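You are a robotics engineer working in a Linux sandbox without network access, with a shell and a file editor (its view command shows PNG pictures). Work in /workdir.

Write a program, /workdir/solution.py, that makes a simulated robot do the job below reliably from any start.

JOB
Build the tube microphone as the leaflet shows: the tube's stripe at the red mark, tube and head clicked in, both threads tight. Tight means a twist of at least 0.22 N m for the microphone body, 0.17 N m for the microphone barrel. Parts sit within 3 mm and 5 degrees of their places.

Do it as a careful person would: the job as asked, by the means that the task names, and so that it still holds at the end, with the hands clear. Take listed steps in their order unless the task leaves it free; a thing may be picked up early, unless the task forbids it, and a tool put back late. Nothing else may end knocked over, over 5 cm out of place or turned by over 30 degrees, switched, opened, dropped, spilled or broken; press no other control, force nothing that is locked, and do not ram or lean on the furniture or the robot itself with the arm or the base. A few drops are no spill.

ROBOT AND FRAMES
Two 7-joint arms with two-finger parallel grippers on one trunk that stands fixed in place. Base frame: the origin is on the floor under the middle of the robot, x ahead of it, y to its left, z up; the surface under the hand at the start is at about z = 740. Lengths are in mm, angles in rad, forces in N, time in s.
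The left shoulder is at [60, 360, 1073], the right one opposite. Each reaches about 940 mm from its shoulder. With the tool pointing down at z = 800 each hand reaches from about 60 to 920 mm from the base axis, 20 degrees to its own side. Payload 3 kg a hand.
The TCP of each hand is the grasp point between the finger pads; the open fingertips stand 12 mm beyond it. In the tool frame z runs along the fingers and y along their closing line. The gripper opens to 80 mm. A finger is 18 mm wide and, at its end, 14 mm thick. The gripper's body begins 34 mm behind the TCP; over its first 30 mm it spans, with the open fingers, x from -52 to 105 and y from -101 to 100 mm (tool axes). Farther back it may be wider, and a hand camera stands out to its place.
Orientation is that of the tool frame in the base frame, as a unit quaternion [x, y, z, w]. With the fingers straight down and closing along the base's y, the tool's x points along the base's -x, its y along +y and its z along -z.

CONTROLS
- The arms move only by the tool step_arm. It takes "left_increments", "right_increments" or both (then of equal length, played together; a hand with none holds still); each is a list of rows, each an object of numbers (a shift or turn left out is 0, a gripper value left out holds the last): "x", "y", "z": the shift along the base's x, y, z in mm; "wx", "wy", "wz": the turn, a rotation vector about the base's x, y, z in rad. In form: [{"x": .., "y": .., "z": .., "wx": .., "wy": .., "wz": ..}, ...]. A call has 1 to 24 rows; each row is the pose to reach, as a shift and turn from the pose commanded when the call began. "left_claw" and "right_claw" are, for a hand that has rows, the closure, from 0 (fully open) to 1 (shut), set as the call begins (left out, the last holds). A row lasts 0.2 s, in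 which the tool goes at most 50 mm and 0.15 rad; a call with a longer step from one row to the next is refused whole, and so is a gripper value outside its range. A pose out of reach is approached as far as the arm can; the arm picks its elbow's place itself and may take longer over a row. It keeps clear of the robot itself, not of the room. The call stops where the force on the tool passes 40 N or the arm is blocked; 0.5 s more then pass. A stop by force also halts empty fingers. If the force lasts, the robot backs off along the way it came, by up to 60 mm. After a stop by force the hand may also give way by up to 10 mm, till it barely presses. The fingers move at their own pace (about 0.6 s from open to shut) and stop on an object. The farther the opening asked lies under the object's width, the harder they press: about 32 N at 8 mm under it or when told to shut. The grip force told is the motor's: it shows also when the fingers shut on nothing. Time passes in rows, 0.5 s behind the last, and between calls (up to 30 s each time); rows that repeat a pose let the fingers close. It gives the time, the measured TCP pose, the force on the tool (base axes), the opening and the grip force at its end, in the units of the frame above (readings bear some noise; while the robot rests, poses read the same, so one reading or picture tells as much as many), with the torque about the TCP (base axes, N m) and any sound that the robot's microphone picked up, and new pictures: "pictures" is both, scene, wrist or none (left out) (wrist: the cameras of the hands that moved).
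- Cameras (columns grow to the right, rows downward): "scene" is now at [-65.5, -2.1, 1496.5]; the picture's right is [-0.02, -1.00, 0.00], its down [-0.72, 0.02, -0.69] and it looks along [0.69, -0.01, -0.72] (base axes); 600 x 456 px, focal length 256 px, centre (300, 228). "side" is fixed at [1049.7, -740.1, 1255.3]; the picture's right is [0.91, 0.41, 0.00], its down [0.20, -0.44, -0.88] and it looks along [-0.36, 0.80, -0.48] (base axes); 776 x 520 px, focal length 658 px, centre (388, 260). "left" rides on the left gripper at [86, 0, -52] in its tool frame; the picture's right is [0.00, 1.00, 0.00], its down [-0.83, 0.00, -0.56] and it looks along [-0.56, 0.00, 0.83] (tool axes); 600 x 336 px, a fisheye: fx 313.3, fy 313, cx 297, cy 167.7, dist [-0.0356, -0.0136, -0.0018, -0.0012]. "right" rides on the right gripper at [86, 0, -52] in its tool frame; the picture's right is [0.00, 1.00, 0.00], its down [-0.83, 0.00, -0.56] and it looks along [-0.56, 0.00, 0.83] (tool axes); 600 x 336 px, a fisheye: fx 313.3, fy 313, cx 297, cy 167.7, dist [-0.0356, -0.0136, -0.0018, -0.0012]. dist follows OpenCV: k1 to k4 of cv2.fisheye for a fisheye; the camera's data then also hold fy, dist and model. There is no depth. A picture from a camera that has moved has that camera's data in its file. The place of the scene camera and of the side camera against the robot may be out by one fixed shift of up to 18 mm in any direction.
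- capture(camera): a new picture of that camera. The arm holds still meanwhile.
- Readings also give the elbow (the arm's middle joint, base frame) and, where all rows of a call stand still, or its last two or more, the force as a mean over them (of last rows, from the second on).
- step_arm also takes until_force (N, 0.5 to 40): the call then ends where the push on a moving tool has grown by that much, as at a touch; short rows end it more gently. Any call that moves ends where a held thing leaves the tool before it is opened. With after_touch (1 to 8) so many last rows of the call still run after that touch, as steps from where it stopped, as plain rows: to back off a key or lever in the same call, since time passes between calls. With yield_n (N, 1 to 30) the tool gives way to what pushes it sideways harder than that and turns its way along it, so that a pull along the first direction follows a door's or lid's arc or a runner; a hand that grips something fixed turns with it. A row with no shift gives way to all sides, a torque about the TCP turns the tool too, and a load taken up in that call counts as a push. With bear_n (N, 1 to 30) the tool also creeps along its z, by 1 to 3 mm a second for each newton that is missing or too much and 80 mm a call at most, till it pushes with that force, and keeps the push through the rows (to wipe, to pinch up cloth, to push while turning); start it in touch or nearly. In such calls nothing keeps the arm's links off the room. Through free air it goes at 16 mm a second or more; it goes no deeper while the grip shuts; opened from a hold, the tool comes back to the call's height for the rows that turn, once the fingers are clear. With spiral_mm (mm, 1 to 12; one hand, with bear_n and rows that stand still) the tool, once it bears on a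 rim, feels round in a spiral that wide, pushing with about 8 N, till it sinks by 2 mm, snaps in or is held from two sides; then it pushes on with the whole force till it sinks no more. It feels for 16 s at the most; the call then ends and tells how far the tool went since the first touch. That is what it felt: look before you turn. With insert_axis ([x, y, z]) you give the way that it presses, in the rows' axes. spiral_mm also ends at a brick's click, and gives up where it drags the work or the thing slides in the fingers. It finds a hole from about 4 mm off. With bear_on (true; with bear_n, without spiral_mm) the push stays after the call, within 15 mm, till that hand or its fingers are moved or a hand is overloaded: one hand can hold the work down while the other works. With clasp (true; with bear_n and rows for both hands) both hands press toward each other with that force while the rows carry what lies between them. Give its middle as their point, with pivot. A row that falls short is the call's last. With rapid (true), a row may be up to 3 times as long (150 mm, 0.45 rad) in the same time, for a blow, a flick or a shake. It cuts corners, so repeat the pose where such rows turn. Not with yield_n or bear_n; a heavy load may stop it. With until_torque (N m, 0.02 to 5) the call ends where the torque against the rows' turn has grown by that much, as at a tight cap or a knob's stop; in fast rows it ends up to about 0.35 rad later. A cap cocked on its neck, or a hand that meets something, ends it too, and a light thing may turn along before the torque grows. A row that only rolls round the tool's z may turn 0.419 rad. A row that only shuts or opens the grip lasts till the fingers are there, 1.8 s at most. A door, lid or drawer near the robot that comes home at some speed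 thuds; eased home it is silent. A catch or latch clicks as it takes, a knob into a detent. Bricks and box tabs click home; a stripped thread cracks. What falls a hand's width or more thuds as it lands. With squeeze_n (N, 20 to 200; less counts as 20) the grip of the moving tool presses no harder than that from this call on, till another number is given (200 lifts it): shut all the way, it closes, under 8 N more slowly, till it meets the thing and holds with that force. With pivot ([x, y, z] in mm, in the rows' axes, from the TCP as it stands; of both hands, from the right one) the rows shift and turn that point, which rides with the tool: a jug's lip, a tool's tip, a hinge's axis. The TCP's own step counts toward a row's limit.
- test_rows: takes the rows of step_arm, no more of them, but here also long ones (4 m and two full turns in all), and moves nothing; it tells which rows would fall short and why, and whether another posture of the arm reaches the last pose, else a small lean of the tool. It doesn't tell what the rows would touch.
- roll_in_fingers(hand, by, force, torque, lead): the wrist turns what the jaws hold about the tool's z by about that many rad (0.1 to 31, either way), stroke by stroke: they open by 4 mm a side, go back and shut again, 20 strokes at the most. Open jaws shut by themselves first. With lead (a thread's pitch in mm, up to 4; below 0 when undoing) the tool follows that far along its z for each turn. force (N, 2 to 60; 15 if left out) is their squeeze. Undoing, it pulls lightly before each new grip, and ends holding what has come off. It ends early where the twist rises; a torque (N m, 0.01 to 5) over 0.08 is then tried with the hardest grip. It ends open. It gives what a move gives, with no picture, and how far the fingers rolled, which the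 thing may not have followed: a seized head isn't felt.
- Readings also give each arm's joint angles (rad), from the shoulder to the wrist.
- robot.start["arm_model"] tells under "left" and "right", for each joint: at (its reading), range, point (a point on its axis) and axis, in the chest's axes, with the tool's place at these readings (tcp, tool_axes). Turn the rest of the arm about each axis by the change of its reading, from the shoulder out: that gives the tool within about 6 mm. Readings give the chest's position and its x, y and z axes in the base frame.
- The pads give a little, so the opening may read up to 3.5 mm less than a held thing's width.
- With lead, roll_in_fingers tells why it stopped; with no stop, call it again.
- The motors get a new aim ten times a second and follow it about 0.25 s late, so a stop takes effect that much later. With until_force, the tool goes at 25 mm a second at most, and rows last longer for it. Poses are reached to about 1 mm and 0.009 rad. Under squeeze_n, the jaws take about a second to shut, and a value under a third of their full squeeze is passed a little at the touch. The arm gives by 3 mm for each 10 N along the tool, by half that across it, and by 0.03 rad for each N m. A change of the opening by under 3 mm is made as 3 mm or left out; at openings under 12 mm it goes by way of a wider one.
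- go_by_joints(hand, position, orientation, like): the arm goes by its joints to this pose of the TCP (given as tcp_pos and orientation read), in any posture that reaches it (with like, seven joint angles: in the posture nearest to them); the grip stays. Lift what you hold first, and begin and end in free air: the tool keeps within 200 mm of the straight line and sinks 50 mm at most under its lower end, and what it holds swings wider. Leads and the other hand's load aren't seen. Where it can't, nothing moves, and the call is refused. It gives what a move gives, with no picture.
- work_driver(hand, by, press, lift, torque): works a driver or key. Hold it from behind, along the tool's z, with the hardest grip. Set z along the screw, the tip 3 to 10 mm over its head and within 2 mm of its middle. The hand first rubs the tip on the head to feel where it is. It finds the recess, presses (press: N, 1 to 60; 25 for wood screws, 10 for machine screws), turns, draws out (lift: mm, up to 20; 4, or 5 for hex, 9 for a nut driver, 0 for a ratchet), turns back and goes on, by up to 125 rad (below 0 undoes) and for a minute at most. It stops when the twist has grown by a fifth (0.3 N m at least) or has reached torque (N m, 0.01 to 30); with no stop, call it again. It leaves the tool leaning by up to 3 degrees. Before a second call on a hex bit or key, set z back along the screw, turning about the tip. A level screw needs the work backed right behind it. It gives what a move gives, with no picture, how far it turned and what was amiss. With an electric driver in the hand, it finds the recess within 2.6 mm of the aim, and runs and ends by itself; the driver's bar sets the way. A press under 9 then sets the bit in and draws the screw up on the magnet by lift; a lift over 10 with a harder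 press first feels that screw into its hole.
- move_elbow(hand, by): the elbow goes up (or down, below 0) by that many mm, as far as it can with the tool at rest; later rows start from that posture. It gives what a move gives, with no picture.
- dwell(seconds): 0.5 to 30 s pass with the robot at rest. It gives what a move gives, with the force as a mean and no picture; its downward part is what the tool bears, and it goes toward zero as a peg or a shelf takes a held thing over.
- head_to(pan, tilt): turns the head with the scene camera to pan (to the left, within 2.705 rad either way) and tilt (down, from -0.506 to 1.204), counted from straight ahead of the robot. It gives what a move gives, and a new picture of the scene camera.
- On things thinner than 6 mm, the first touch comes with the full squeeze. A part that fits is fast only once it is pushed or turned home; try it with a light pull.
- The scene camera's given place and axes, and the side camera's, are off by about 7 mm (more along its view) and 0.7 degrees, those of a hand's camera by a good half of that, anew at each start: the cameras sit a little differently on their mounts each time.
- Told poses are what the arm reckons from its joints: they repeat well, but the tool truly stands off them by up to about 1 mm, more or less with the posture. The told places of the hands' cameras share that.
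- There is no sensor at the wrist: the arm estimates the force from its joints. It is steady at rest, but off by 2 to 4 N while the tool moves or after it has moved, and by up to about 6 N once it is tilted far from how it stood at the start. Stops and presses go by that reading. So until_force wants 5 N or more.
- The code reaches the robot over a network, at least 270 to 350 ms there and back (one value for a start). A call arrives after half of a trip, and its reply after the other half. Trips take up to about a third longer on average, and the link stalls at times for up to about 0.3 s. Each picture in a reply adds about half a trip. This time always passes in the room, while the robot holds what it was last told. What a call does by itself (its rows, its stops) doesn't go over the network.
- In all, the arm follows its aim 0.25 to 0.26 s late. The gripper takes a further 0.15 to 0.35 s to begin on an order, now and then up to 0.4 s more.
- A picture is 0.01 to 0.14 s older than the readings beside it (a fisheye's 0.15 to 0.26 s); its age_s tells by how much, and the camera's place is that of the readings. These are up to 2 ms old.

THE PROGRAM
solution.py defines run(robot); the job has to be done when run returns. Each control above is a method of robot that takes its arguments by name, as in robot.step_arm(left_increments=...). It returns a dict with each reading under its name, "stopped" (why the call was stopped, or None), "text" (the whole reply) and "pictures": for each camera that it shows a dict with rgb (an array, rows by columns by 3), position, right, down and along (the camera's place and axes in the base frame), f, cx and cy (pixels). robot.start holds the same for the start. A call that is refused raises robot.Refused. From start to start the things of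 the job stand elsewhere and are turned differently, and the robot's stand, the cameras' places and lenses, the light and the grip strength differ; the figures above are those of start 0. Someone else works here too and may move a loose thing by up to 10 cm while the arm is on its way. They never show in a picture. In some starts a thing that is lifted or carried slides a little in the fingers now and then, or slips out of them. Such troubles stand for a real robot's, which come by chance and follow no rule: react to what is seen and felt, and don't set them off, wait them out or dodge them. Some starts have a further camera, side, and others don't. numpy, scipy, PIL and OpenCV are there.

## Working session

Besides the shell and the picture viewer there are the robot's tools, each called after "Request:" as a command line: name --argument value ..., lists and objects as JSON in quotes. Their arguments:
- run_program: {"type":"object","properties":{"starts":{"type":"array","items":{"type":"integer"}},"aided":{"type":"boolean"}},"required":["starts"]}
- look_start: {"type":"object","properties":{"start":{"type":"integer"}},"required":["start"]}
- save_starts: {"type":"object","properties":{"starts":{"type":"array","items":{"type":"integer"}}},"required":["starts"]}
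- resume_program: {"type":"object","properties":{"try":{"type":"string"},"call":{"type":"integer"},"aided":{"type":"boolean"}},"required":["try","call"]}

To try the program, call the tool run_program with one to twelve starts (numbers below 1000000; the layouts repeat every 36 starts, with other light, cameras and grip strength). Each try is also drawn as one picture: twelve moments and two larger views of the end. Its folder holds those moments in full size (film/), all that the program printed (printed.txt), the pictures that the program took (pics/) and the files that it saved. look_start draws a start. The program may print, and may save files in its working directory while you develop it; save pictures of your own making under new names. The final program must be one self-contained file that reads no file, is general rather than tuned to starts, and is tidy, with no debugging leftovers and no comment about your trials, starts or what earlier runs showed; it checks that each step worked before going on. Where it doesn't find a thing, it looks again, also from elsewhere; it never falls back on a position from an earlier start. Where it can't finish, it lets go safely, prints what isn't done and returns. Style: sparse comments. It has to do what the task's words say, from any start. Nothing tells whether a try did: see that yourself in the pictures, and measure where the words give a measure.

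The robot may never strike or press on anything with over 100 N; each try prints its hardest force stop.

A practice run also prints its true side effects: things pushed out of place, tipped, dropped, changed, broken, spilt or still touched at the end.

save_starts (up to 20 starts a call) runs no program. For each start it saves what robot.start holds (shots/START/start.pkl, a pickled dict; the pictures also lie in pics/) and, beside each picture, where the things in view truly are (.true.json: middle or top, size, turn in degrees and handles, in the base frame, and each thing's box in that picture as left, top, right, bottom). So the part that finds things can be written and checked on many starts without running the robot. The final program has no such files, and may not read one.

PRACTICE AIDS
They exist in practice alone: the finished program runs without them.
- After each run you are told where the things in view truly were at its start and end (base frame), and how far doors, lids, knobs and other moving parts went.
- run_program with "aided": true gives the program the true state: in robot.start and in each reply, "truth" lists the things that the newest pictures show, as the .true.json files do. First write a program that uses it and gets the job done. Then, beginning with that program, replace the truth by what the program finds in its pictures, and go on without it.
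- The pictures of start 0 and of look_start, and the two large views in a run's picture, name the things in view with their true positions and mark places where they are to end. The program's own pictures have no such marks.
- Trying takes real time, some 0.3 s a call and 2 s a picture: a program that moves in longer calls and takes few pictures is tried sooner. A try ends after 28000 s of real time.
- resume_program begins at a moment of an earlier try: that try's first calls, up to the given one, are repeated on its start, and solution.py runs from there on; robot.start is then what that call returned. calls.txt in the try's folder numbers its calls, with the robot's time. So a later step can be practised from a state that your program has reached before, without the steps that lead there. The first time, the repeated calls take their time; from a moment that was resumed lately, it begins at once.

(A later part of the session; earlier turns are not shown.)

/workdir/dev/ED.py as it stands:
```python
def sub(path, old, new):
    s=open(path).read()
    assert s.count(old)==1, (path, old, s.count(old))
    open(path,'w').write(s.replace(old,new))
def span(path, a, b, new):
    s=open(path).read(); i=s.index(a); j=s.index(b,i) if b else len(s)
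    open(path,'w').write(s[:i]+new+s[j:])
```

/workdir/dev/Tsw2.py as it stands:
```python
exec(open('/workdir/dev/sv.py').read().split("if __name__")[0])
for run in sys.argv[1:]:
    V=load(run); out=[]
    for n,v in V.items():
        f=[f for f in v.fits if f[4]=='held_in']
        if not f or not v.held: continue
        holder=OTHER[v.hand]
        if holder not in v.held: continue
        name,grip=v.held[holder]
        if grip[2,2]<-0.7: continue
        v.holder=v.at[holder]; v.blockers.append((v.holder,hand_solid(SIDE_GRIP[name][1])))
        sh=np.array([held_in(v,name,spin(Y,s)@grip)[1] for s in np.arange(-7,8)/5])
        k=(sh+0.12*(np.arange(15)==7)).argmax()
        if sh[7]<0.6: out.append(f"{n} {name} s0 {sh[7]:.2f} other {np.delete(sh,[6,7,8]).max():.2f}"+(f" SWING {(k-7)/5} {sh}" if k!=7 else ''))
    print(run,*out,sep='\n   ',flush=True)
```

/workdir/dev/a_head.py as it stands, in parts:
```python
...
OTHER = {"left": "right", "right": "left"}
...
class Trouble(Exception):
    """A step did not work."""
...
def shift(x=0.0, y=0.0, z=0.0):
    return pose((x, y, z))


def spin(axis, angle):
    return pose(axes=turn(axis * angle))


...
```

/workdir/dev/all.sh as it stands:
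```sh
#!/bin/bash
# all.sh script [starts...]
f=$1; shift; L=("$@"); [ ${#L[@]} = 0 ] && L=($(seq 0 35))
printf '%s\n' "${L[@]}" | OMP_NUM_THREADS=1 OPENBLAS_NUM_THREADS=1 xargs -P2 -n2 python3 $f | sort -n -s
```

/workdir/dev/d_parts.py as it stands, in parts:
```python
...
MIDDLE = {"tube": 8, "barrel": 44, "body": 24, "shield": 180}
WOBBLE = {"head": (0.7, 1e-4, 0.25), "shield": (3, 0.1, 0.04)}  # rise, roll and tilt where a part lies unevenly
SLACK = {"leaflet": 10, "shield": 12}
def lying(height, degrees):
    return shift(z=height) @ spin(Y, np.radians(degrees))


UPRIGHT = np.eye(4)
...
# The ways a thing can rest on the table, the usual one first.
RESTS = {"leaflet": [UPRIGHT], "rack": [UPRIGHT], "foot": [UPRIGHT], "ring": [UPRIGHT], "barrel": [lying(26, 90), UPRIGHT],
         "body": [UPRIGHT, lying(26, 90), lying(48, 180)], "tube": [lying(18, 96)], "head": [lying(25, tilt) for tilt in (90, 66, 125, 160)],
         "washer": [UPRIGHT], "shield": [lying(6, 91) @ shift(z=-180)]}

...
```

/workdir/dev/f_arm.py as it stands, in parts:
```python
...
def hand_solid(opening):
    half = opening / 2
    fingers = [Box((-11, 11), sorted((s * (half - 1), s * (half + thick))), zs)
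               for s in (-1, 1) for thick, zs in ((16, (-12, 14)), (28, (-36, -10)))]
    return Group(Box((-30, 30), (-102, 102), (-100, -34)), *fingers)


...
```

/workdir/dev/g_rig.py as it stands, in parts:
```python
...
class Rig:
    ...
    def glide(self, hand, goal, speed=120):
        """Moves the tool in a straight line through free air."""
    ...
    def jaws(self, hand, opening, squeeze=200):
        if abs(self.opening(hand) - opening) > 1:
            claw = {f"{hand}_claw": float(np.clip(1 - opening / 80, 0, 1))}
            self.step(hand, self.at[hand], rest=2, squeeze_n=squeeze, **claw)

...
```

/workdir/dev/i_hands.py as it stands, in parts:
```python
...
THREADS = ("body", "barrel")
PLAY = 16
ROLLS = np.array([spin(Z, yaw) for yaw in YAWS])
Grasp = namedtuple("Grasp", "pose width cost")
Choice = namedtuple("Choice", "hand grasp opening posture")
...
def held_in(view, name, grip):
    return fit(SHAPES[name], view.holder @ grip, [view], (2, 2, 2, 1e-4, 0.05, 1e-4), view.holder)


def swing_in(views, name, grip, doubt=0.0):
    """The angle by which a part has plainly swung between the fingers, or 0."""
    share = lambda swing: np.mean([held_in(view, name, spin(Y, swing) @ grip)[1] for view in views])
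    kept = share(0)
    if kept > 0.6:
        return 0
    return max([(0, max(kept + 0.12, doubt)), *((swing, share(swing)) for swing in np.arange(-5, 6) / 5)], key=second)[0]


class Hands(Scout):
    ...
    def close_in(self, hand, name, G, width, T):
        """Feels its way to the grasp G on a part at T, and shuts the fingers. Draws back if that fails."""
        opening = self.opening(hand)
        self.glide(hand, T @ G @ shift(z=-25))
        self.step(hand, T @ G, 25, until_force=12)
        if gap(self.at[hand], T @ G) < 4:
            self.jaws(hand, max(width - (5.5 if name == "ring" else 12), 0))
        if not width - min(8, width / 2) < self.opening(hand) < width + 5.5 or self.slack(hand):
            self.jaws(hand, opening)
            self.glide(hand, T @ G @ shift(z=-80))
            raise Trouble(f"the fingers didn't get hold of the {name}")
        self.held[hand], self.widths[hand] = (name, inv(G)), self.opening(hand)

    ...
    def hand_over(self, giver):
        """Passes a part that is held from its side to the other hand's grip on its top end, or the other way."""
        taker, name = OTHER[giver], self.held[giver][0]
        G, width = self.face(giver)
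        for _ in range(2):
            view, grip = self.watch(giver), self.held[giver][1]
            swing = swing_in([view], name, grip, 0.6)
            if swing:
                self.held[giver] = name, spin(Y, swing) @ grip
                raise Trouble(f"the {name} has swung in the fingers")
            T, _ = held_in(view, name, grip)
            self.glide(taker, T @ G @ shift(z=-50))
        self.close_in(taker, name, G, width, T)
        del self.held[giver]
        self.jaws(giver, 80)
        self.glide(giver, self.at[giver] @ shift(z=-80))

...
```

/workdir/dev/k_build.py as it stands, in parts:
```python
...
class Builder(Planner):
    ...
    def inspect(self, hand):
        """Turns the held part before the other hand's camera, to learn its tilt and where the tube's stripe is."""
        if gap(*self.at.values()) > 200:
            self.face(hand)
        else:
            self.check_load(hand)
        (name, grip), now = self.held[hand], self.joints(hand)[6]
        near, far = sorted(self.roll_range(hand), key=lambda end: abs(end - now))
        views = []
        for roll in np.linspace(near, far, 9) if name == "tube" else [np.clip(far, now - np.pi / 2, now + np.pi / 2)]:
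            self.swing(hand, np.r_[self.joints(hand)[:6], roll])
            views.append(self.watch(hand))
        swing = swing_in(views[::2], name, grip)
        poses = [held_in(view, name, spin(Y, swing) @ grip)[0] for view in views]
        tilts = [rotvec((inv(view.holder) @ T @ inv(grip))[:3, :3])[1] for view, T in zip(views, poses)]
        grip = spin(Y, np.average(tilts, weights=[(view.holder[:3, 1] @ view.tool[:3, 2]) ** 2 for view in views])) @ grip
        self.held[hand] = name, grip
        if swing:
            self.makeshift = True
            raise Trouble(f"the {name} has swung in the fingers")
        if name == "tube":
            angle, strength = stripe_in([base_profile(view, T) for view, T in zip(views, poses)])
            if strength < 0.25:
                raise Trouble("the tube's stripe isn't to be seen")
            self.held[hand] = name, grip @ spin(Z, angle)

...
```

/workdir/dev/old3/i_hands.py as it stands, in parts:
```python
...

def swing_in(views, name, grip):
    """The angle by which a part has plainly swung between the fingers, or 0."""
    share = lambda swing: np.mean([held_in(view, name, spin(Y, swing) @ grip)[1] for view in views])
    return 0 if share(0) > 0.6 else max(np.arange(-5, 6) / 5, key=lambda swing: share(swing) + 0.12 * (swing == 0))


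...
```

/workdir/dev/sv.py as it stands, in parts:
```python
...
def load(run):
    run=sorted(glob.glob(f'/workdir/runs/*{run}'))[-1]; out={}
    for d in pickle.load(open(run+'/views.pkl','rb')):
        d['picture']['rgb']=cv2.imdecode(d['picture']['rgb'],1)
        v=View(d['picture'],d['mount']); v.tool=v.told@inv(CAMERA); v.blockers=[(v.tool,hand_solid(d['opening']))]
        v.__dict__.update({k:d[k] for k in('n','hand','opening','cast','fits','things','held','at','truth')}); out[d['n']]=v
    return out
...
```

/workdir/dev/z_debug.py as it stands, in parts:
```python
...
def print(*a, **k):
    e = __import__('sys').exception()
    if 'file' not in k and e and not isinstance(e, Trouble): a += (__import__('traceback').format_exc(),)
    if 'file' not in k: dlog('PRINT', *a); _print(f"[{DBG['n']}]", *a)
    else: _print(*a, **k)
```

View /tmp/a.png

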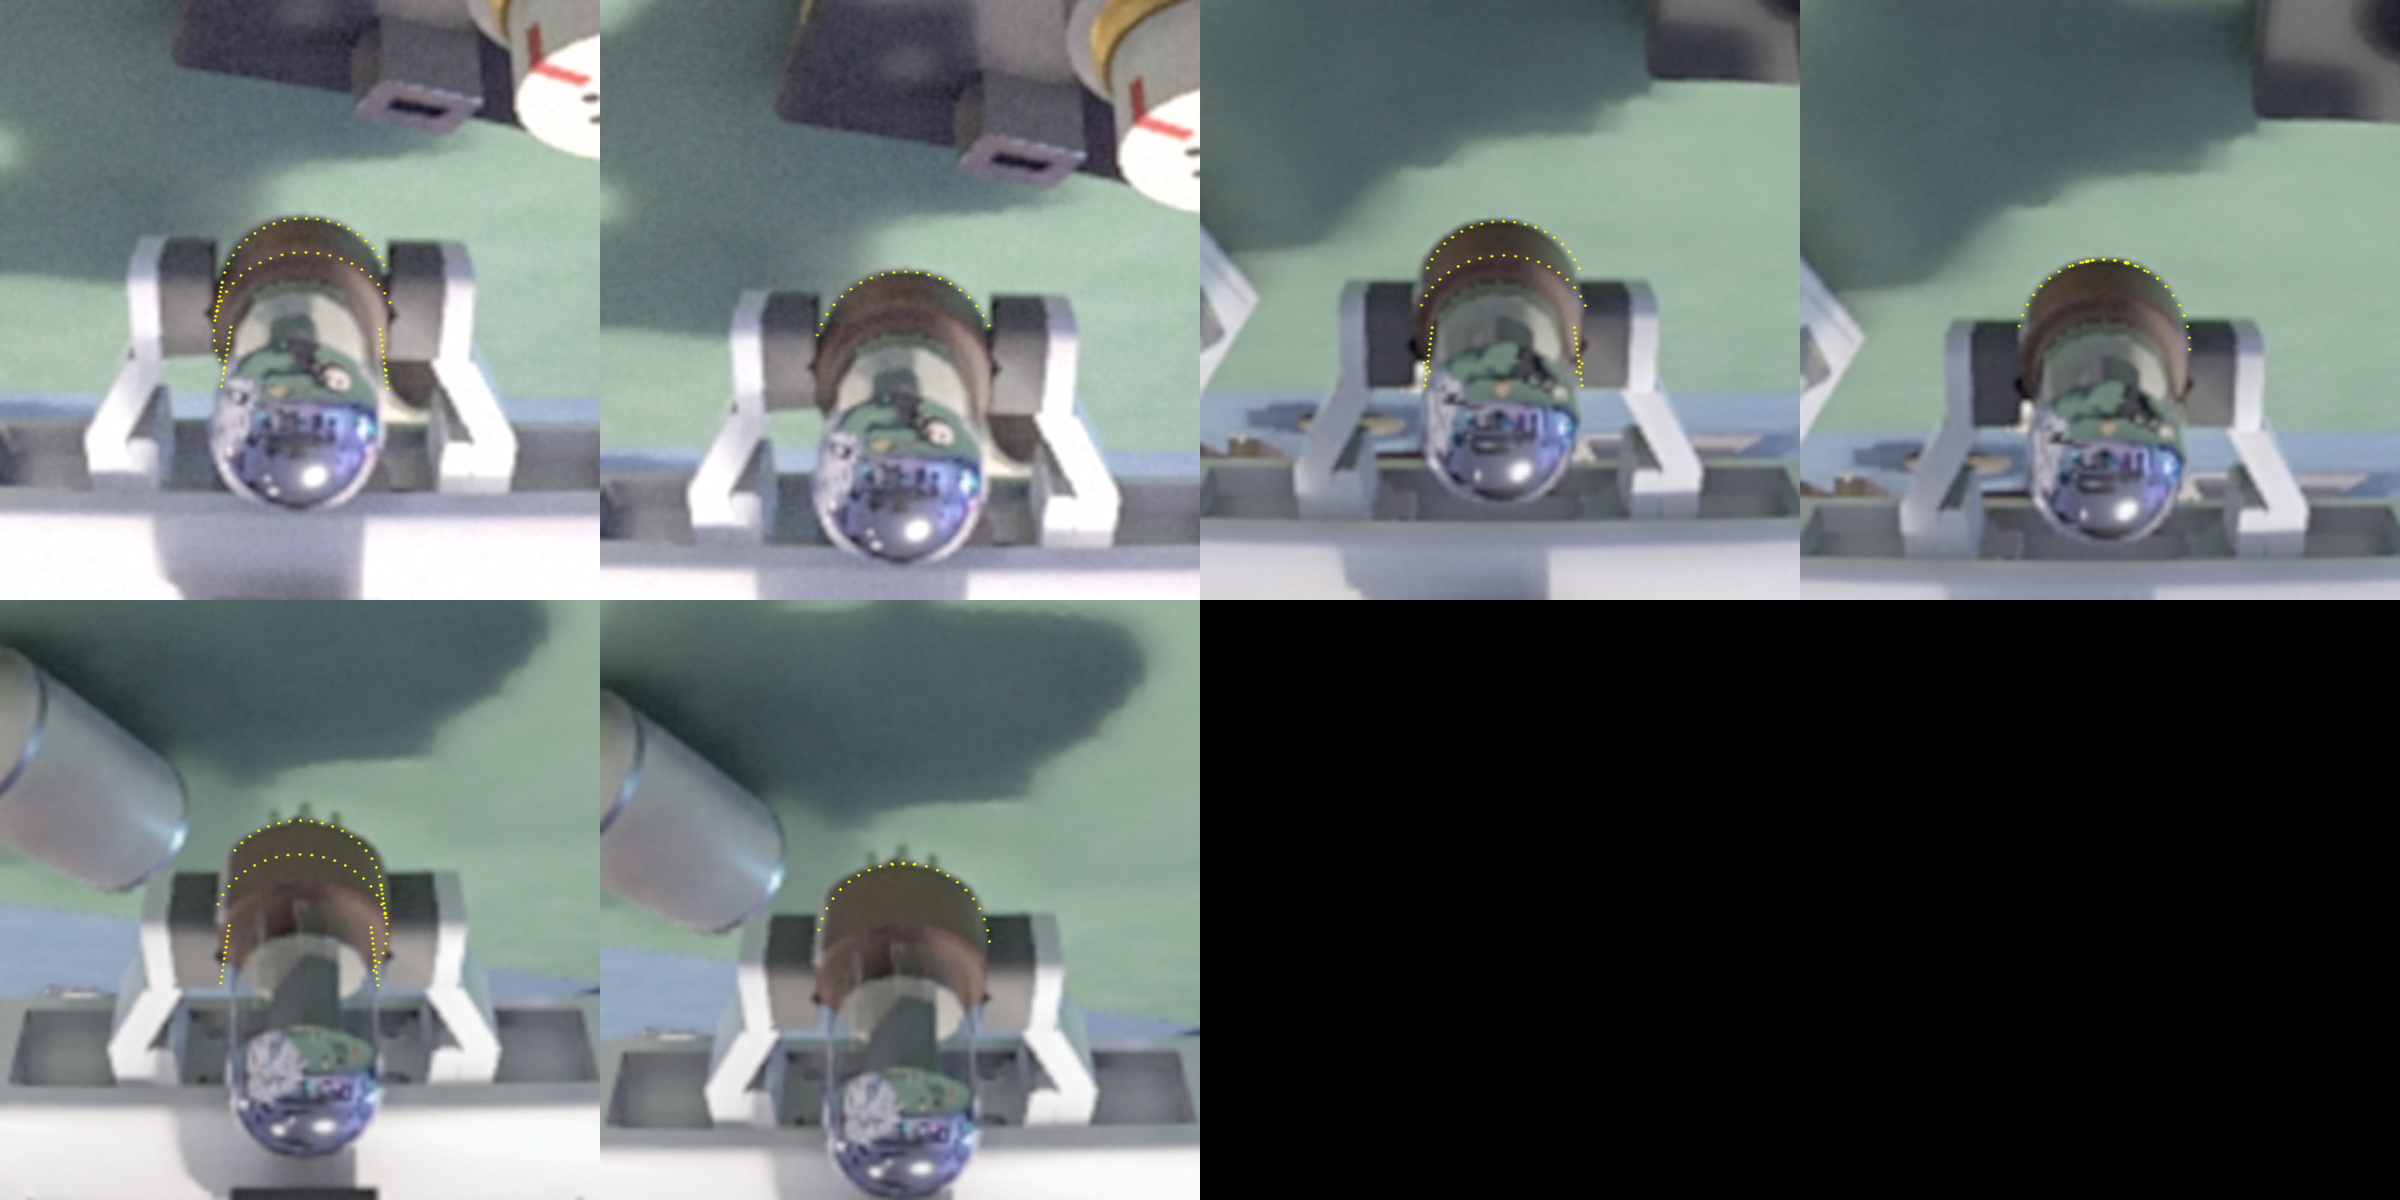

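```bash
cd /workdir/dev; time ./all.sh Tsw2.py $(ls ../runs | grep -E "^0(38|4[013])_") > /tmp/sw.txt; for r in $(ls ../runs | grep -E "^0(38|4[013])_"); do echo $r; done | OMP_NUM_THREADS=1 xargs -P2 -n1 python3 Tsw2.py > /tmp/sw.txt; grep -B0 -E "SWING|^0" /tmp/sw.txt | grep -B1 SWING | cut -c1-200
```

```text
040_start220
   160 tube s0 0.59 other 0.93 SWING 0.4 [0.32 0.31 0.25 0.33 0.4  0.52 0.56 0.59 0.24 0.93 0.   0.4  0.56 0.46 0.4 ]
--
040_start232
   495 tube s0 0.48 other 0.95 SWING 0.4 [0.46 0.36 0.38 0.46 0.46 0.53 0.52 0.48 0.48 0.95 0.48 0.48 0.51 0.36 0.41]
--
041_start257
   119 tube s0 0.59 other 0.91 SWING 0.4 [0.42 0.33 0.51 0.45 0.46 0.49 0.51 0.59 0.48 0.91 0.42 0.52 0.59 0.45 0.34]
041_start254
   157 tube s0 0.32 other 0.50 SWING 0.4 [0.36 0.38 0.47 0.3  0.39 0.31 0.25 0.32 0.41 0.5  0.46 0.4  0.42 0.48 0.43]
--
   172 tube s0 0.34 other 0.55 SWING 1.2 [0.35 0.46 0.55 0.28 0.3  0.29 0.3  0.34 0.46 0.53 0.36 0.44 0.52 0.55 0.41]
   174 tube s0 0.27 other 0.56 SWING 0.6 [0.43 0.43 0.34 0.52 0.4  0.35 0.32 0.27 0.52 0.26 0.56 0.24 0.32 0.46 0.52]
--
--
   348 head s0 0.30 other 0.46 SWING -0.8 [0.23 0.31 0.45 0.46 0.32 0.35 0.27 0.3  0.23 0.24 0.19 0.27 0.25 0.25 0.3 ]
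--
--
   287 head s0 0.34 other 0.55 SWING 0.2 [0.43 0.38 0.42 0.38 0.31 0.28 0.48 0.34 0.64 0.55 0.26 0.34 0.36 0.35 0.42]
--
043_start240
   227 tube s0 0.53 other 0.98 SWING 0.4 [0.41 0.49 0.48 0.46 0.46 0.47 0.56 0.53 0.45 0.98 0.52 0.46 0.56 0.44 0.42]
   237 tube s0 0.53 other 0.75 SWING -0.4 [0.4  0.42 0.42 0.27 0.56 0.75 0.51 0.53 0.29 0.65 0.66 0.38 0.5  0.36 0.37]
043_start248
   240 tube s0 0.59 other 0.75 SWING 0.4 [0.39 0.37 0.46 0.42 0.45 0.55 0.38 0.59 0.55 0.75 0.52 0.44 0.51 0.48 0.48]
   252 tube s0 0.37 other 0.80 SWING 0.4 [0.36 0.37 0.49 0.51 0.53 0.73 0.53 0.37 0.43 0.8  0.68 0.5  0.47 0.38 0.28]
   262 tube s0 0.36 other 0.63 SWING -0.8 [0.51 0.36 0.43 0.63 0.6  0.29 0.38 0.36 0.41 0.57 0.41 0.35 0.47 0.3  0.34]
--
043_start286
   170 tube s0 0.59 other 0.76 SWING 0.4 [0.29 0.43 0.34 0.36 0.39 0.61 0.55 0.59 0.63 0.76 0.28 0.43 0.44 0.48 0.4 ]
real	2m7.074s
user	3m55.668s
sys	0m9.111s
```

```bash
cd /workdir/dev; awk '/^0/{r=$1} /^ /{print r,$0}' /tmp/sw.txt | cut -c1-70 | awk '$5<0.5 || /SWING/' ; grep -hE "swung|didn't get hold" ../runs/0{38,40,41,43}_*/printed.txt | sed 's/^[^ ]* //' | sort | uniq -c; grep -E "swung|didn't get hold" ../runs/0{38,40,41,43}_*/printed.txt | cut -c9-
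```

```text
040_start220    160 tube s0 0.59 other 0.93 SWING 0.4 [0.32 0.31 0.25 
040_start232    495 tube s0 0.48 other 0.95 SWING 0.4 [0.46 0.36 0.38 
041_start257    119 tube s0 0.59 other 0.91 SWING 0.4 [0.42 0.33 0.51 
041_start254    157 tube s0 0.32 other 0.50 SWING 0.4 [0.36 0.38 0.47 
041_start254    172 tube s0 0.34 other 0.55 SWING 1.2 [0.35 0.46 0.55 
041_start254    174 tube s0 0.27 other 0.56 SWING 0.6 [0.43 0.43 0.34 
041_start259    348 head s0 0.30 other 0.46 SWING -0.8 [0.23 0.31 0.45
041_start259    350 head s0 0.38 other 0.36
041_start260    287 head s0 0.34 other 0.55 SWING 0.2 [0.43 0.38 0.42 
043_start240    227 tube s0 0.53 other 0.98 SWING 0.4 [0.41 0.49 0.48 
043_start240    237 tube s0 0.53 other 0.75 SWING -0.4 [0.4  0.42 0.42
043_start248    240 tube s0 0.59 other 0.75 SWING 0.4 [0.39 0.37 0.46 
043_start248    252 tube s0 0.37 other 0.80 SWING 0.4 [0.36 0.37 0.49 
043_start248    262 tube s0 0.36 other 0.63 SWING -0.8 [0.51 0.36 0.43
043_start286    170 tube s0 0.59 other 0.76 SWING 0.4 [0.29 0.43 0.34 
      1 Stopped: the fingers didn't get hold of the tube.
      4 Trouble with the foot: the fingers didn't get hold of the foot.
      1 Trouble with the head: the fingers didn't get hold of the head.
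      1 Trouble with the ring: the fingers didn't get hold of the ring.
     10 Trouble with the tube: the fingers didn't get hold of the tube.
      8 Trouble with the tube: the tube has swung in the fingers.
      1 Trouble with the washer: the fingers didn't get hold of the foot.
038_start196/printed.txt:[242] Trouble with the tube: the tube has swung in the fingers.
038_start196/printed.txt:[258] Trouble with the tube: the fingers didn't get hold of the tube.
038_start196/printed.txt:[277] Trouble with the tube: the fingers didn't get hold of the tube.
038_start196/printed.txt:[320] Trouble with the tube: the fingers didn't get hold of the tube.
038_start196/printed.txt:[340] Trouble with the tube: the fingers didn't get hold of the tube.
038_start196/printed.txt:[346] Trouble with the tube: the tube has swung in the fingers.
038_start196/printed.txt:[372] Trouble with the tube: the tube has swung in the fingers.
038_start196/printed.txt:[392] Trouble with the tube: the fingers didn't get hold of the tube.
038_start196/printed.txt:[413] Stopped: the fingers didn't get hold of the tube.
038_start200/printed.txt:[41] Trouble with the foot: the fingers didn't get hold of the foot.
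038_start200/printed.txt:[81] Trouble with the foot: the fingers didn't get hold of the foot.
038_start200/printed.txt:[123] Trouble with the foot: the fingers didn't get hold of the foot.
038_start200/printed.txt:[164] Trouble with the foot: the fingers didn't get hold of the foot.
038_start200/printed.txt:[244] Trouble with the washer: the fingers didn't get hold of the foot.
038_start215/printed.txt:[216] Trouble with the ring: the fingers didn't get hold of the ring.
040_start246/printed.txt:[274] Trouble with the tube: the fingers didn't get hold of the tube.
040_start246/printed.txt:[320] Trouble with the tube: the fingers didn't get hold of the tube.
040_start246/printed.txt:[385] Trouble with the tube: the fingers didn't get hold of the tube.
041_start254/printed.txt:[165] Trouble with the tube: the fingers didn't get hold of the tube.
041_start254/printed.txt:[180] Trouble with the tube: the fingers didn't get hold of the tube.
041_start259/printed.txt:[356] Trouble with the head: the fingers didn't get hold of the head.
043_start240/printed.txt:[227] Trouble with the tube: the tube has swung in the fingers.
043_start240/printed.txt:[237] Trouble with the tube: the tube has swung in the fingers.
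043_start248/printed.txt:[240] Trouble with the tube: the tube has swung in the fingers.
043_start248/printed.txt:[252] Trouble with the tube: the tube has swung in the fingers.
043_start248/printed.txt:[262] Trouble with the tube: the tube has swung in the fingers.
```

```bash
cd /workdir/dev; cat > Tsw3.py <<'EOF'
exec(open('/workdir/dev/sv.py').read().split("if __name__")[0])
for run in sys.argv[1:]:
    V=load(run); out=[]; own=None
    for n,v in V.items():
        if v.hand in v.held: own=v; continue
        f=[f for f in v.fits if f[4]=='held_in']
        holder=OTHER[v.hand]
        if not f or holder not in v.held or own is None: continue
        name,grip=v.held[holder]
        if grip[2,2]<-0.7: continue
        v.holder=v.at[holder]; v.blockers.append((v.holder,hand_solid(own.opening))); own.holder=own.tool
        S=np.arange(-6,7)/5
        a,b=(np.array([held_in(w,name,spin(Y,s)@grip)[1] for s in S]) for w in (own,v))
        m=(a+b)/2; k=(m+0.1*(S==0)).argmax()
        out.append(f"{run} {n} {name} own {a[6]:.2f}/{np.delete(a,[5,6,7]).max():.2f} other {b[6]:.2f}/{np.delete(b,[5,6,7]).max():.2f} mean {m[6]:.2f}/{np.delete(m,[5,6,7]).max():.2f}"+(f" SWING {S[k]} {m}" if k!=6 else ''))
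        own=None
    print(*out,sep='\n',flush=True)
EOF
time (ls ../runs | grep -E "^0(38|4[013])_" | OMP_NUM_THREADS=1 xargs -P2 -n1 python3 Tsw3.py > /tmp/sw3.txt); grep SWING /tmp/sw3.txt; for p in tube head barrel shield; do grep " $p " /tmp/sw3.txt | sed 's,/, ,g' | sort -k11 -n | awk '{print $1,$2,$3,$5,$6,"|",$8,$9,"|",$11,$12}' | head -12; echo; done
```

```text
040_start231 340 tube own 0.49/0.52 other 0.72/1.00 mean 0.60/0.75 SWING 0.4 [0.4  0.48 0.44 0.44 0.44 0.43 0.6  0.45 0.75 0.53 0.51 0.46 0.42]
040_start232 495 tube own 0.54/0.63 other 0.33/0.95 mean 0.43/0.79 SWING 0.4 [0.35 0.36 0.35 0.37 0.45 0.42 0.43 0.47 0.79 0.46 0.42 0.4  0.38]
040_start236 176 tube own 0.57/0.67 other 0.73/0.98 mean 0.65/0.82 SWING 0.4 [0.46 0.41 0.42 0.47 0.51 0.48 0.65 0.56 0.82 0.65 0.48 0.47 0.44]
040_start246 494 tube own 0.48/0.55 other 0.63/0.98 mean 0.55/0.76 SWING 0.4 [0.33 0.32 0.36 0.41 0.47 0.36 0.55 0.49 0.76 0.58 0.44 0.43 0.43]
041_start257 119 tube own 0.46/0.49 other 0.64/0.93 mean 0.55/0.70 SWING 0.4 [0.31 0.49 0.44 0.39 0.42 0.52 0.55 0.51 0.7  0.32 0.47 0.55 0.35]
041_start259 122 tube own 0.63/0.73 other 0.68/0.93 mean 0.65/0.83 SWING 0.4 [0.47 0.37 0.44 0.54 0.47 0.52 0.65 0.68 0.83 0.64 0.52 0.47 0.51]
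041_start260 287 head own 0.54/0.45 other 0.34/0.55 mean 0.44/0.48 SWING 0.2 [0.38 0.31 0.37 0.37 0.37 0.47 0.44 0.54 0.48 0.29 0.4  0.37 0.34]
041_start270 130 tube own 0.62/0.71 other 0.47/0.89 mean 0.54/0.69 SWING 0.4 [0.41 0.32 0.51 0.44 0.42 0.49 0.54 0.53 0.69 0.59 0.63 0.48 0.38]
043_start240 227 tube own 0.56/0.75 other 0.52/0.98 mean 0.54/0.86 SWING 0.4 [0.5  0.44 0.46 0.44 0.48 0.51 0.54 0.41 0.86 0.41 0.39 0.55 0.46]
043_start240 237 tube own 0.56/0.62 other 0.51/0.77 mean 0.54/0.70 SWING -0.4 [0.41 0.48 0.47 0.51 0.7  0.53 0.54 0.41 0.61 0.64 0.35 0.37 0.3 ]
043_start240 268 tube own 0.53/0.69 other 0.74/0.96 mean 0.63/0.80 SWING 0.4 [0.33 0.41 0.33 0.5  0.53 0.45 0.63 0.57 0.8  0.44 0.57 0.42 0.55]
043_start248 252 tube own 0.41/0.64 other 0.35/0.94 mean 0.38/0.69 SWING -0.4 [0.36 0.41 0.41 0.49 0.69 0.62 0.38 0.34 0.68 0.47 0.41 0.39 0.35]
043_start248 262 tube own 0.40/0.68 other 0.39/0.63 mean 0.39/0.65 SWING -0.8 [0.33 0.45 0.65 0.65 0.38 0.41 0.39 0.27 0.41 0.48 0.27 0.31 0.24]
043_start277 129 tube own 0.62/0.65 other 0.83/1.00 mean 0.72/0.83 SWING 0.4 [0.44 0.4  0.42 0.43 0.55 0.57 0.72 0.51 0.83 0.52 0.49 0.57 0.43]
043_start248 252 tube 0.41 0.64 | 0.35 0.94 | 0.38 0.69
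043_start248 262 tube 0.40 0.68 | 0.39 0.63 | 0.39 0.65
041_start254 157 tube 0.50 0.49 | 0.33 0.50 | 0.42 0.47
040_start232 495 tube 0.54 0.63 | 0.33 0.95 | 0.43 0.79
041_start254 172 tube 0.45 0.55 | 0.45 0.56 | 0.45 0.51
041_start270 130 tube 0.62 0.71 | 0.47 0.89 | 0.54 0.69
043_start240 227 tube 0.56 0.75 | 0.52 0.98 | 0.54 0.86
043_start240 237 tube 0.56 0.62 | 0.51 0.77 | 0.54 0.70
040_start246 494 tube 0.48 0.55 | 0.63 0.98 | 0.55 0.76
041_start257 119 tube 0.46 0.49 | 0.64 0.93 | 0.55 0.70
043_start248 240 tube 0.60 0.56 | 0.55 0.84 | 0.58 0.60
040_start231 340 tube 0.49 0.52 | 0.72 1.00 | 0.60 0.75

041_start260 287 head 0.54 0.45 | 0.34 0.55 | 0.44 0.48
041_start259 348 head 0.73 0.62 | 0.30 0.46 | 0.51 0.54
040_start220 636 head 0.54 0.52 | 0.68 0.64 | 0.61 0.49
041_start266 339 head 0.71 0.43 | 0.60 0.48 | 0.65 0.44
043_start240 565 head 0.56 0.48 | 0.73 0.56 | 0.65 0.47
043_start279 322 head 0.58 0.51 | 0.71 0.44 | 0.65 0.47
043_start276 382 head 0.68 0.47 | 0.64 0.38 | 0.66 0.41
043_start280 309 head 0.74 0.51 | 0.61 0.40 | 0.67 0.41
040_start217 328 head 0.62 0.46 | 0.76 0.60 | 0.69 0.51
041_start270 335 head 0.75 0.50 | 0.62 0.44 | 0.69 0.45
043_start248 491 head 0.70 0.51 | 0.68 0.42 | 0.69 0.46
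040_start236 377 head 0.70 0.52 | 0.70 0.54 | 0.70 0.44

043_start232 278 barrel 0.43 0.20 | 0.59 0.28 | 0.51 0.23
041_start266 273 barrel 0.62 0.36 | 0.65 0.22 | 0.63 0.26
040_start246 589 barrel 0.68 0.50 | 0.60 0.21 | 0.64 0.34
040_start220 257 barrel 0.73 0.36 | 0.59 0.19 | 0.66 0.27
041_start260 214 barrel 0.70 0.54 | 0.63 0.26 | 0.66 0.33
041_start262 235 barrel 0.68 0.44 | 0.66 0.20 | 0.67 0.32
043_start268 275 barrel 0.63 0.53 | 0.71 0.25 | 0.67 0.35
040_start217 264 barrel 0.82 0.44 | 0.53 0.18 | 0.68 0.30
041_start270 267 barrel 0.77 0.54 | 0.60 0.23 | 0.68 0.34
041_start257 217 barrel 0.74 0.42 | 0.63 0.21 | 0.69 0.26
041_start259 255 barrel 0.74 0.42 | 0.64 0.30 | 0.69 0.35
041_start263 215 barrel 0.70 0.43 | 0.67 0.21 | 0.69 0.31

043_start268 454 shield 0.68 0.48 | 0.66 0.15 | 0.67 0.29

real	1m48.456s
user	3m22.964s
sys	0m9.935s
```

```bash
cd /workdir/dev; python3 - <<'EOF'
from ED import *
sub('i_hands.py','''            swing = swing_in([view], name, grip, 0.6)
            if swing:
                self.held[giver] = name, spin(Y, swing) @ grip
                raise Trouble(f"the {name} has swung in the fingers")
            T, _ = held_in(view, name, grip)
''','''            T, share = held_in(view, name, grip)
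            if name == "barrel" and held_in(view, name, grip @ END_FOR_END)[1] > share + 0.12:
                self.held[giver], self.makeshift = (name, grip @ END_FOR_END), True
                raise Trouble("the barrel is the wrong way round")
''')
sub('i_hands.py','def swing_in(views, name, grip, doubt=0.0):','def swing_in(views, name, grip):')
sub('i_hands.py','(0, max(kept + 0.12, doubt))','(0, kept + 0.12)')
sub('i_hands.py','''            self.jaws(hand, opening)
            self.glide(hand, T @ G @ shift(z=-80))
''','''            self.makeshift = True
            self.jaws(hand, opening)
            self.glide(hand, T @ G @ shift(z=-80))
''')
sub('i_hands.py','PLAY = 16\n','PLAY = 16\nEND_FOR_END = shift(z=88) @ spin(X, np.pi)  # lays the barrel\'s mouth on its shoulder\n')
sub('d_parts.py','''RESTS = {"leaflet": [UPRIGHT], "rack": [UPRIGHT], "foot": [UPRIGHT], "ring": [UPRIGHT], "barrel": [lying(26, 90), UPRIGHT],
         "body": [UPRIGHT, lying(26, 90), lying(48, 180)], "tube": [lying(18, 96)], "head": [lying(25, tilt) for tilt in (90, 66, 125, 160)],
         "washer": [UPRIGHT], "shield": [lying(6, 91) @ shift(z=-180)]}''','''RESTS = {"leaflet": [UPRIGHT], "rack": [UPRIGHT], "foot": [UPRIGHT], "tube": [lying(18, 96)],
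         "washer": [UPRIGHT, lying(21.5, 90)], "ring": [UPRIGHT, lying(19.5, 90)], "barrel": [lying(26, 90), UPRIGHT],
         "body": [UPRIGHT, lying(26, 90), lying(33.2, 110), lying(48, 180)],
         "head": [lying(25, tilt) for tilt in (90, 66, 125, 160)], "shield": [lying(6, 91) @ shift(z=-180)]}''')
sub('d_parts.py','''WOBBLE = {"head": (0.7, 1e-4, 0.25), "shield": (3, 0.1, 0.04)}  # rise, roll and tilt where a part lies unevenly''','''# Rise, roll and tilt where a part lies unevenly.
WOBBLE = {"head": (0.7, 1e-4, 0.25), "body": (1, 1e-4, 0.05), "shield": (3, 0.1, 0.04)}''')
EOF
for r in 280 283 284 240; do echo == $r; grep -E "stands_at ring|height .* ring|PRINT|pluck_ring|check_load .* ring" ../runs/*043_start$r/log.txt | grep -v " fit " | awk '/ring/' | uniq | cut -c1-170; done; cat Tsurvey.py
```

```text
== 280
[200]    check_load right ring at [ 0. -0. 13.] z [-0. -0. -1.] TRUE ring [669.0, -83.0, 915.0] yaw -16.0 tilt 1 z [909.0, 922.0]
[202]    check_load right ring at [ 0. -0. 13.] z [-0. -0. -1.] TRUE ring [668.0, -81.0, 897.0] yaw -16.0 tilt 1 z [891.0, 903.0]
[204]    check_load right ring at [ 0. -0. 13.] z [-0. -0. -1.] TRUE ring [669.0, -81.0, 891.0] yaw -16.0 tilt 1 z [885.0, 898.0]
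[206]    height right ring 29.9
[209]    stands_at ring 6.0 TRUE ring [669.0, -81.0, 844.0] yaw -15.0 tilt 0 z [838.0, 850.0]
[209] PRINT Trouble with the ring: the ring doesn't sit in its place.
[211]    stands_at ring 5.2 TRUE ring [669.0, -81.0, 844.0] yaw -15.0 tilt 0 z [838.0, 850.0]
[222]    stands_at ring 0.3 TRUE ring [669.0, -81.0, 844.0] yaw -15.0 tilt 0 z [838.0, 850.0]
== 283
[196]    check_load left ring at [ 0. -0. 13.] z [-0. -0. -1.] TRUE ring [572.0, 69.0, 916.0] yaw 50.0 tilt 0 z [910.0, 922.0]
[198]    check_load left ring at [ 0. -0. 13.] z [-0. -0. -1.] TRUE ring [571.0, 68.0, 898.0] yaw 49.0 tilt 0 z [892.0, 904.0]
[200]    check_load left ring at [ 0. -0. 13.] z [-0. -0. -1.] TRUE ring [571.0, 68.0, 889.0] yaw 50.0 tilt 0 z [883.0, 895.0]
[202]    height left ring 31.0
[205]    stands_at ring 5.3 TRUE ring [571.0, 68.0, 844.0] yaw 50.0 tilt 0 z [838.0, 850.0]
[205] PRINT Trouble with the ring: the ring doesn't sit in its place.
[207]    stands_at ring 0.0 TRUE ring [571.0, 68.0, 844.0] yaw 50.0 tilt 0 z [838.0, 850.0]
[218]    stands_at ring 5.4 TRUE ring [571.0, 68.0, 844.0] yaw 50.0 tilt 0 z [838.0, 850.0]
== 284
[308]    check_load left ring at [ 0. -0. 13.] z [-0. -0. -1.] TRUE ring [747.0, 99.0, 915.0] yaw -104.0 tilt 0 z [909.0, 921.0]
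[310]    check_load left ring at [ 0. -0. 13.] z [-0. -0. -1.] TRUE ring [747.0, 100.0, 896.0] yaw -104.0 tilt 0 z [890.0, 902.0]
[312]    check_load left ring at [ 0. -0. 13.] z [-0. -0. -1.] TRUE ring [747.0, 99.0, 889.0] yaw -104.0 tilt 0 z [883.0, 895.0]
[314]    height left ring 29.6
[317]    stands_at ring 6.0 TRUE ring [747.0, 99.0, 844.0] yaw -104.0 tilt 0 z [838.0, 850.0]
[317] PRINT Trouble with the ring: the ring doesn't sit in its place.
[319]    stands_at ring 3.3 TRUE ring [747.0, 99.0, 844.0] yaw -104.0 tilt 0 z [838.0, 850.0]
[327]    stands_at ring 0.8 TRUE ring [747.0, 99.0, 844.0] yaw -104.0 tilt 0 z [838.0, 850.0]
== 240
[329]    check_load right ring at [-0. -0. 16.] z [ 0.68 -0.   -0.73] TRUE ring [845.0, -62.0, 770.0] yaw -17.0 tilt 0 z [764.0, 776.0]
[355]    check_load right ring at [ 0. -0. 13.] z [-0. -0. -1.] TRUE ring [721.0, -10.0, 918.0] yaw 19.0 tilt 0 z [912.0, 924.0]
[357]    check_load right ring at [ 0. -0. 13.] z [-0. -0. -1.] TRUE ring [721.0, -9.0, 900.0] yaw 19.0 tilt 0 z [894.0, 906.0]
[359]    check_load right ring at [ 0. -0. 13.] z [-0. -0. -1.] TRUE ring [721.0, -9.0, 894.0] yaw 18.0 tilt 0 z [888.0, 900.0]
[361]    height right ring 30.0
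[364]    stands_at ring inf TRUE ring [721.0, -8.0, 869.0] yaw 18.0 tilt 13 z [857.0, 880.0]
[364] PRINT Trouble with the ring: the ring doesn't sit in its place.
[366]    stands_at ring inf TRUE ring [721.0, -8.0, 869.0] yaw 18.0 tilt 13 z [857.0, 880.0]
[376]    pluck_ring True
[377]    check_load left ring at [-0.  0. 13.] z [-0.  0. -1.] TRUE ring [722.0, -8.0, 913.0] yaw 19.0 tilt 12 z [902.0, 924.0]
[398]    check_load left ring at [-0.  0. 13.] z [-0.  0. -1.] TRUE ring [721.0, -8.0, 919.0] yaw -54.0 tilt 0 z [913.0, 925.0]
[400]    check_load left ring at [-0.  0. 13.] z [-0.  0. -1.] TRUE ring [721.0, -9.0, 901.0] yaw -54.0 tilt 0 z [895.0, 907.0]
[402]    check_load left ring at [-0.  0. 13.] z [-0.  0. -1.] TRUE ring [722.0, -8.0, 893.0] yaw -54.0 tilt 0 z [887.0, 899.0]
[404]    height left ring 29.6
[407]    stands_at ring inf TRUE ring [722.0, -8.0, 867.0] yaw -53.0 tilt 10 z [856.0, 877.0]
[407] PRINT Trouble with the ring: the ring doesn't sit in its place.
[409]    stands_at ring inf TRUE ring [722.0, -8.0, 867.0] yaw -53.0 tilt 10 z [856.0, 877.0]
[416]    pluck_ring True
[417]    check_load left ring at [-0.  0. 13.] z [-0.  0. -1.] TRUE ring [722.0, -8.0, 912.0] yaw -53.0 tilt 9 z [901.0, 922.0]
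[439]    check_load left ring at [ 0.  0. 13.] z [-0.  0. -1.] TRUE ring [721.0, -9.0, 920.0] yaw -23.0 tilt 1 z [913.0, 926.0]
[441]    check_load left ring at [ 0.  0. 13.] z [-0.  0. -1.] TRUE ring [721.0, -9.0, 901.0] yaw -23.0 tilt 1 z [894.0, 907.0]
[443]    check_load left ring at [ 0.  0. 13.] z [-0.  0. -1.] TRUE ring [721.0, -9.0, 894.0] yaw -23.0 tilt 0 z [888.0, 900.0]
[445]    height left ring 30.5
[448]    stands_at ring -1.7 TRUE ring [721.0, -8.0, 844.0] yaw -23.0 tilt 0 z [838.0, 850.0]
exec(open('/workdir/dev/Tcolour.py').read().split("\nif __name__=='__main__':\n  for run")[0])
runs=[r for r in sets() if r[:3] in sys.argv[2:]]
for run in runs[int(sys.argv[1])::2]:
    s=int(run.split('start')[1]); W=world(s%36); V=survey(run); J=Hands(W.robot); out=[]; Q={}
    calls=[V,[]]; J.overview=lambda st:calls.pop(0)
    note=J.note
    def nt(name,T,q,d): Q.setdefault(name,[]).append(q); return note(name,T,q,d)
    J.note=nt
    J.find(("leaflet","rack","shield","foot",*LOOSE))
    for n in("leaflet","rack","shield","foot",*LOOSE):
        if n not in J.things: out.append(f'!!no {n} {np.round(Q[n],2)}'); continue
        if n not in W.things: continue
        A,B=J.things[n],W.things[n]; m=MIDDLE.get(n,0)*Z; d=np.linalg.norm(put(A,m)-put(B,m))
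        a=np.degrees(between(A[:3,0],B[:3,0]) if n in('foot','leaflet','rack') else between(A[:3,2],B[:3,2]))
        if n=='rack': a=min(a,180-a)
        out.append(f"{'!!' if d>9 or a>12 else ''}{n[:3]} {Q[n][-1]:.2f}"+(f' {d:.0f}/{a:.0f}' if d>5 or a>5 else ''))
    print(s,' | '.join(out),flush=True)
```

```bash
cd /workdir/dev; cat Tyaw.py; for r in $(ls ../runs | grep -E "^04[013]_"); do echo $r $(grep -E "DONE (body|tube|head|shield)" ../runs/$r/log.txt | sed -E 's/.*TRUE (\w+) \[([^]]*)\] yaw (\S+) tilt (\S+).*/\1 \3 t\4/' | tr '\n' ' '); done
```

```text
exec(open('/workdir/dev/sv.py').read().split("if __name__")[0])
for run in sys.argv[1:]:
    V=load(run); last=None; mk=None
    for n,v in V.items():
        if any(f[4]=='find_mark' for f in v.fits): mk=v
        if v.hand in v.held and v.held[v.hand][0]=='tube' and any(f[0]=='group' for f in v.fits): last=v
    if last is None: continue
    v=last; g=[f for f in v.fits if f[0]=='group'][-1]; body=g[1]@inv(v.things['foot'])@v.things['body']
    D=lambda T,t,o=90: np.degrees(wrap(bearing(T[:,0])-np.radians(t['yaw']-o)))
    fm=[f for f in mk.fits if f[4]=='find_mark']; T=fm[0][1]
    points = put(T, AROUND[:, None] * np.linspace(13, 18, 6)[:, None] + 48 * Z)
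    redness = (sample(mk.logs, mk.project(points)) @ (1, -1, 0)).mean(1)
    angle, strength = peak(redness - np.median(redness))
    tb=mk.truth['microphone body']; gm=[f for f in mk.fits if f[0]=='group'][-1]
    az=np.degrees(wrap(bearing(put(inv(fm[-1][1]),mk.eye))))
    print(run,mk.n,'peak %.1f (%.2f) fit %.1f at set_on %.1f | foot err %.1f -> %.1f | az %.0f'%(D(T@spin(Z,angle),tb),strength,D(fm[-1][1],tb),D(body,v.truth['microphone body']),D(gm[1],mk.truth['microphone foot'],0),D(g[1],v.truth['microphone foot'],0),az),flush=True)
040_start216 body 132.0 t0 tube 133.0 t0 head 58.0 t0 shield 14.0 t0
040_start217 body -69.0 t0 tube -66.0 t0 head 98.0 t0 shield 5.0 t0
040_start219 body 43.0 t0 tube 46.0 t0 head 73.0 t0 shield 59.0 t0
040_start220 body 30.0 t0 tube 31.0 t0 head -149.0 t4 shield 169.0 t0
040_start225 body -147.0 t0 tube -146.0 t0 head 8.0 t1 shield 52.0 t0
040_start231 body -49.0 t0 tube -48.0 t0 head -18.0 t1 shield 34.0 t0
040_start232 body -174.0 t0 tube -103.0 t0
040_start236 body -39.0 t0 tube -40.0 t0 head 51.0 t2 shield 19.0 t0
040_start240 body 71.0 t0 tube 72.0 t0
040_start242 body -50.0 t0 tube -49.0 t0 head 146.0 t0 shield 68.0 t0
040_start246 body 20.0 t0 tube 20.0 t0 head 20.0 t2 shield 76.0 t0
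040_start248 body 38.0 t0
041_start254 body -21.0 t0 tube -19.0 t0 head 10.0 t1 shield 90.0 t0
041_start257 body 136.0 t0 tube 137.0 t0 head 46.0 t1 shield -123.0 t0
041_start258 body 136.0 t0 tube 137.0 t0 head 52.0 t0 shield -92.0 t0
041_start259 body 41.0 t0 tube 41.0 t0 head 29.0 t2 shield -3.0 t95
041_start260 body 170.0 t0 tube 169.0 t0 head -73.0 t0 shield -33.0 t0
041_start262 body 105.0 t0 tube 105.0 t0 head 32.0 t1 shield 124.0 t0
041_start263 body -33.0 t0 tube -33.0 t0 head -19.0 t1 shield 16.0 t0
041_start265 body 138.0 t0 tube 139.0 t0 head 32.0 t3 shield -50.0 t0
041_start266 body -146.0 t0 tube -144.0 t0 head 95.0 t2 shield 52.0 t0
041_start269
041_start270 body 63.0 t0 tube 66.0 t0 head -70.0 t0 shield 135.0 t0
041_start275 body -6.0 t0 tube -6.0 t0 head -52.0 t0 shield 28.0 t0
043_start232 body -173.0 t0 tube -174.0 t0
043_start240 body 36.0 t0 tube 36.0 t0 head -24.0 t0 shield 94.0 t0
043_start248 body -109.0 t0 tube -108.0 t0 head -20.0 t0 shield 73.0 t0
043_start268 body 178.0 t0 tube 179.0 t0 head -122.0 t0 shield -71.0 t0
043_start276 body -170.0 t0 tube -169.0 t0 head 27.0 t1 shield 148.0 t0
043_start277 body -74.0 t0 tube -74.0 t0 head -173.0 t2 shield -94.0 t0
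043_start279 body 131.0 t0 tube 132.0 t0 head -34.0 t0 shield -83.0 t0
043_start280 body 101.0 t0 tube 105.0 t0 head 27.0 t1 shield 154.0 t0
043_start283 body -124.0 t0 tube -123.0 t0 head -154.0 t0 shield 92.0 t0
043_start284 body 154.0 t0 tube 154.0 t0 head -48.0 t0 shield 82.0 t0
043_start285 body -132.0 t110
043_start286 body 115.0 t0 tube 118.0 t0 head 104.0 t2 shield -18.0 t0
```

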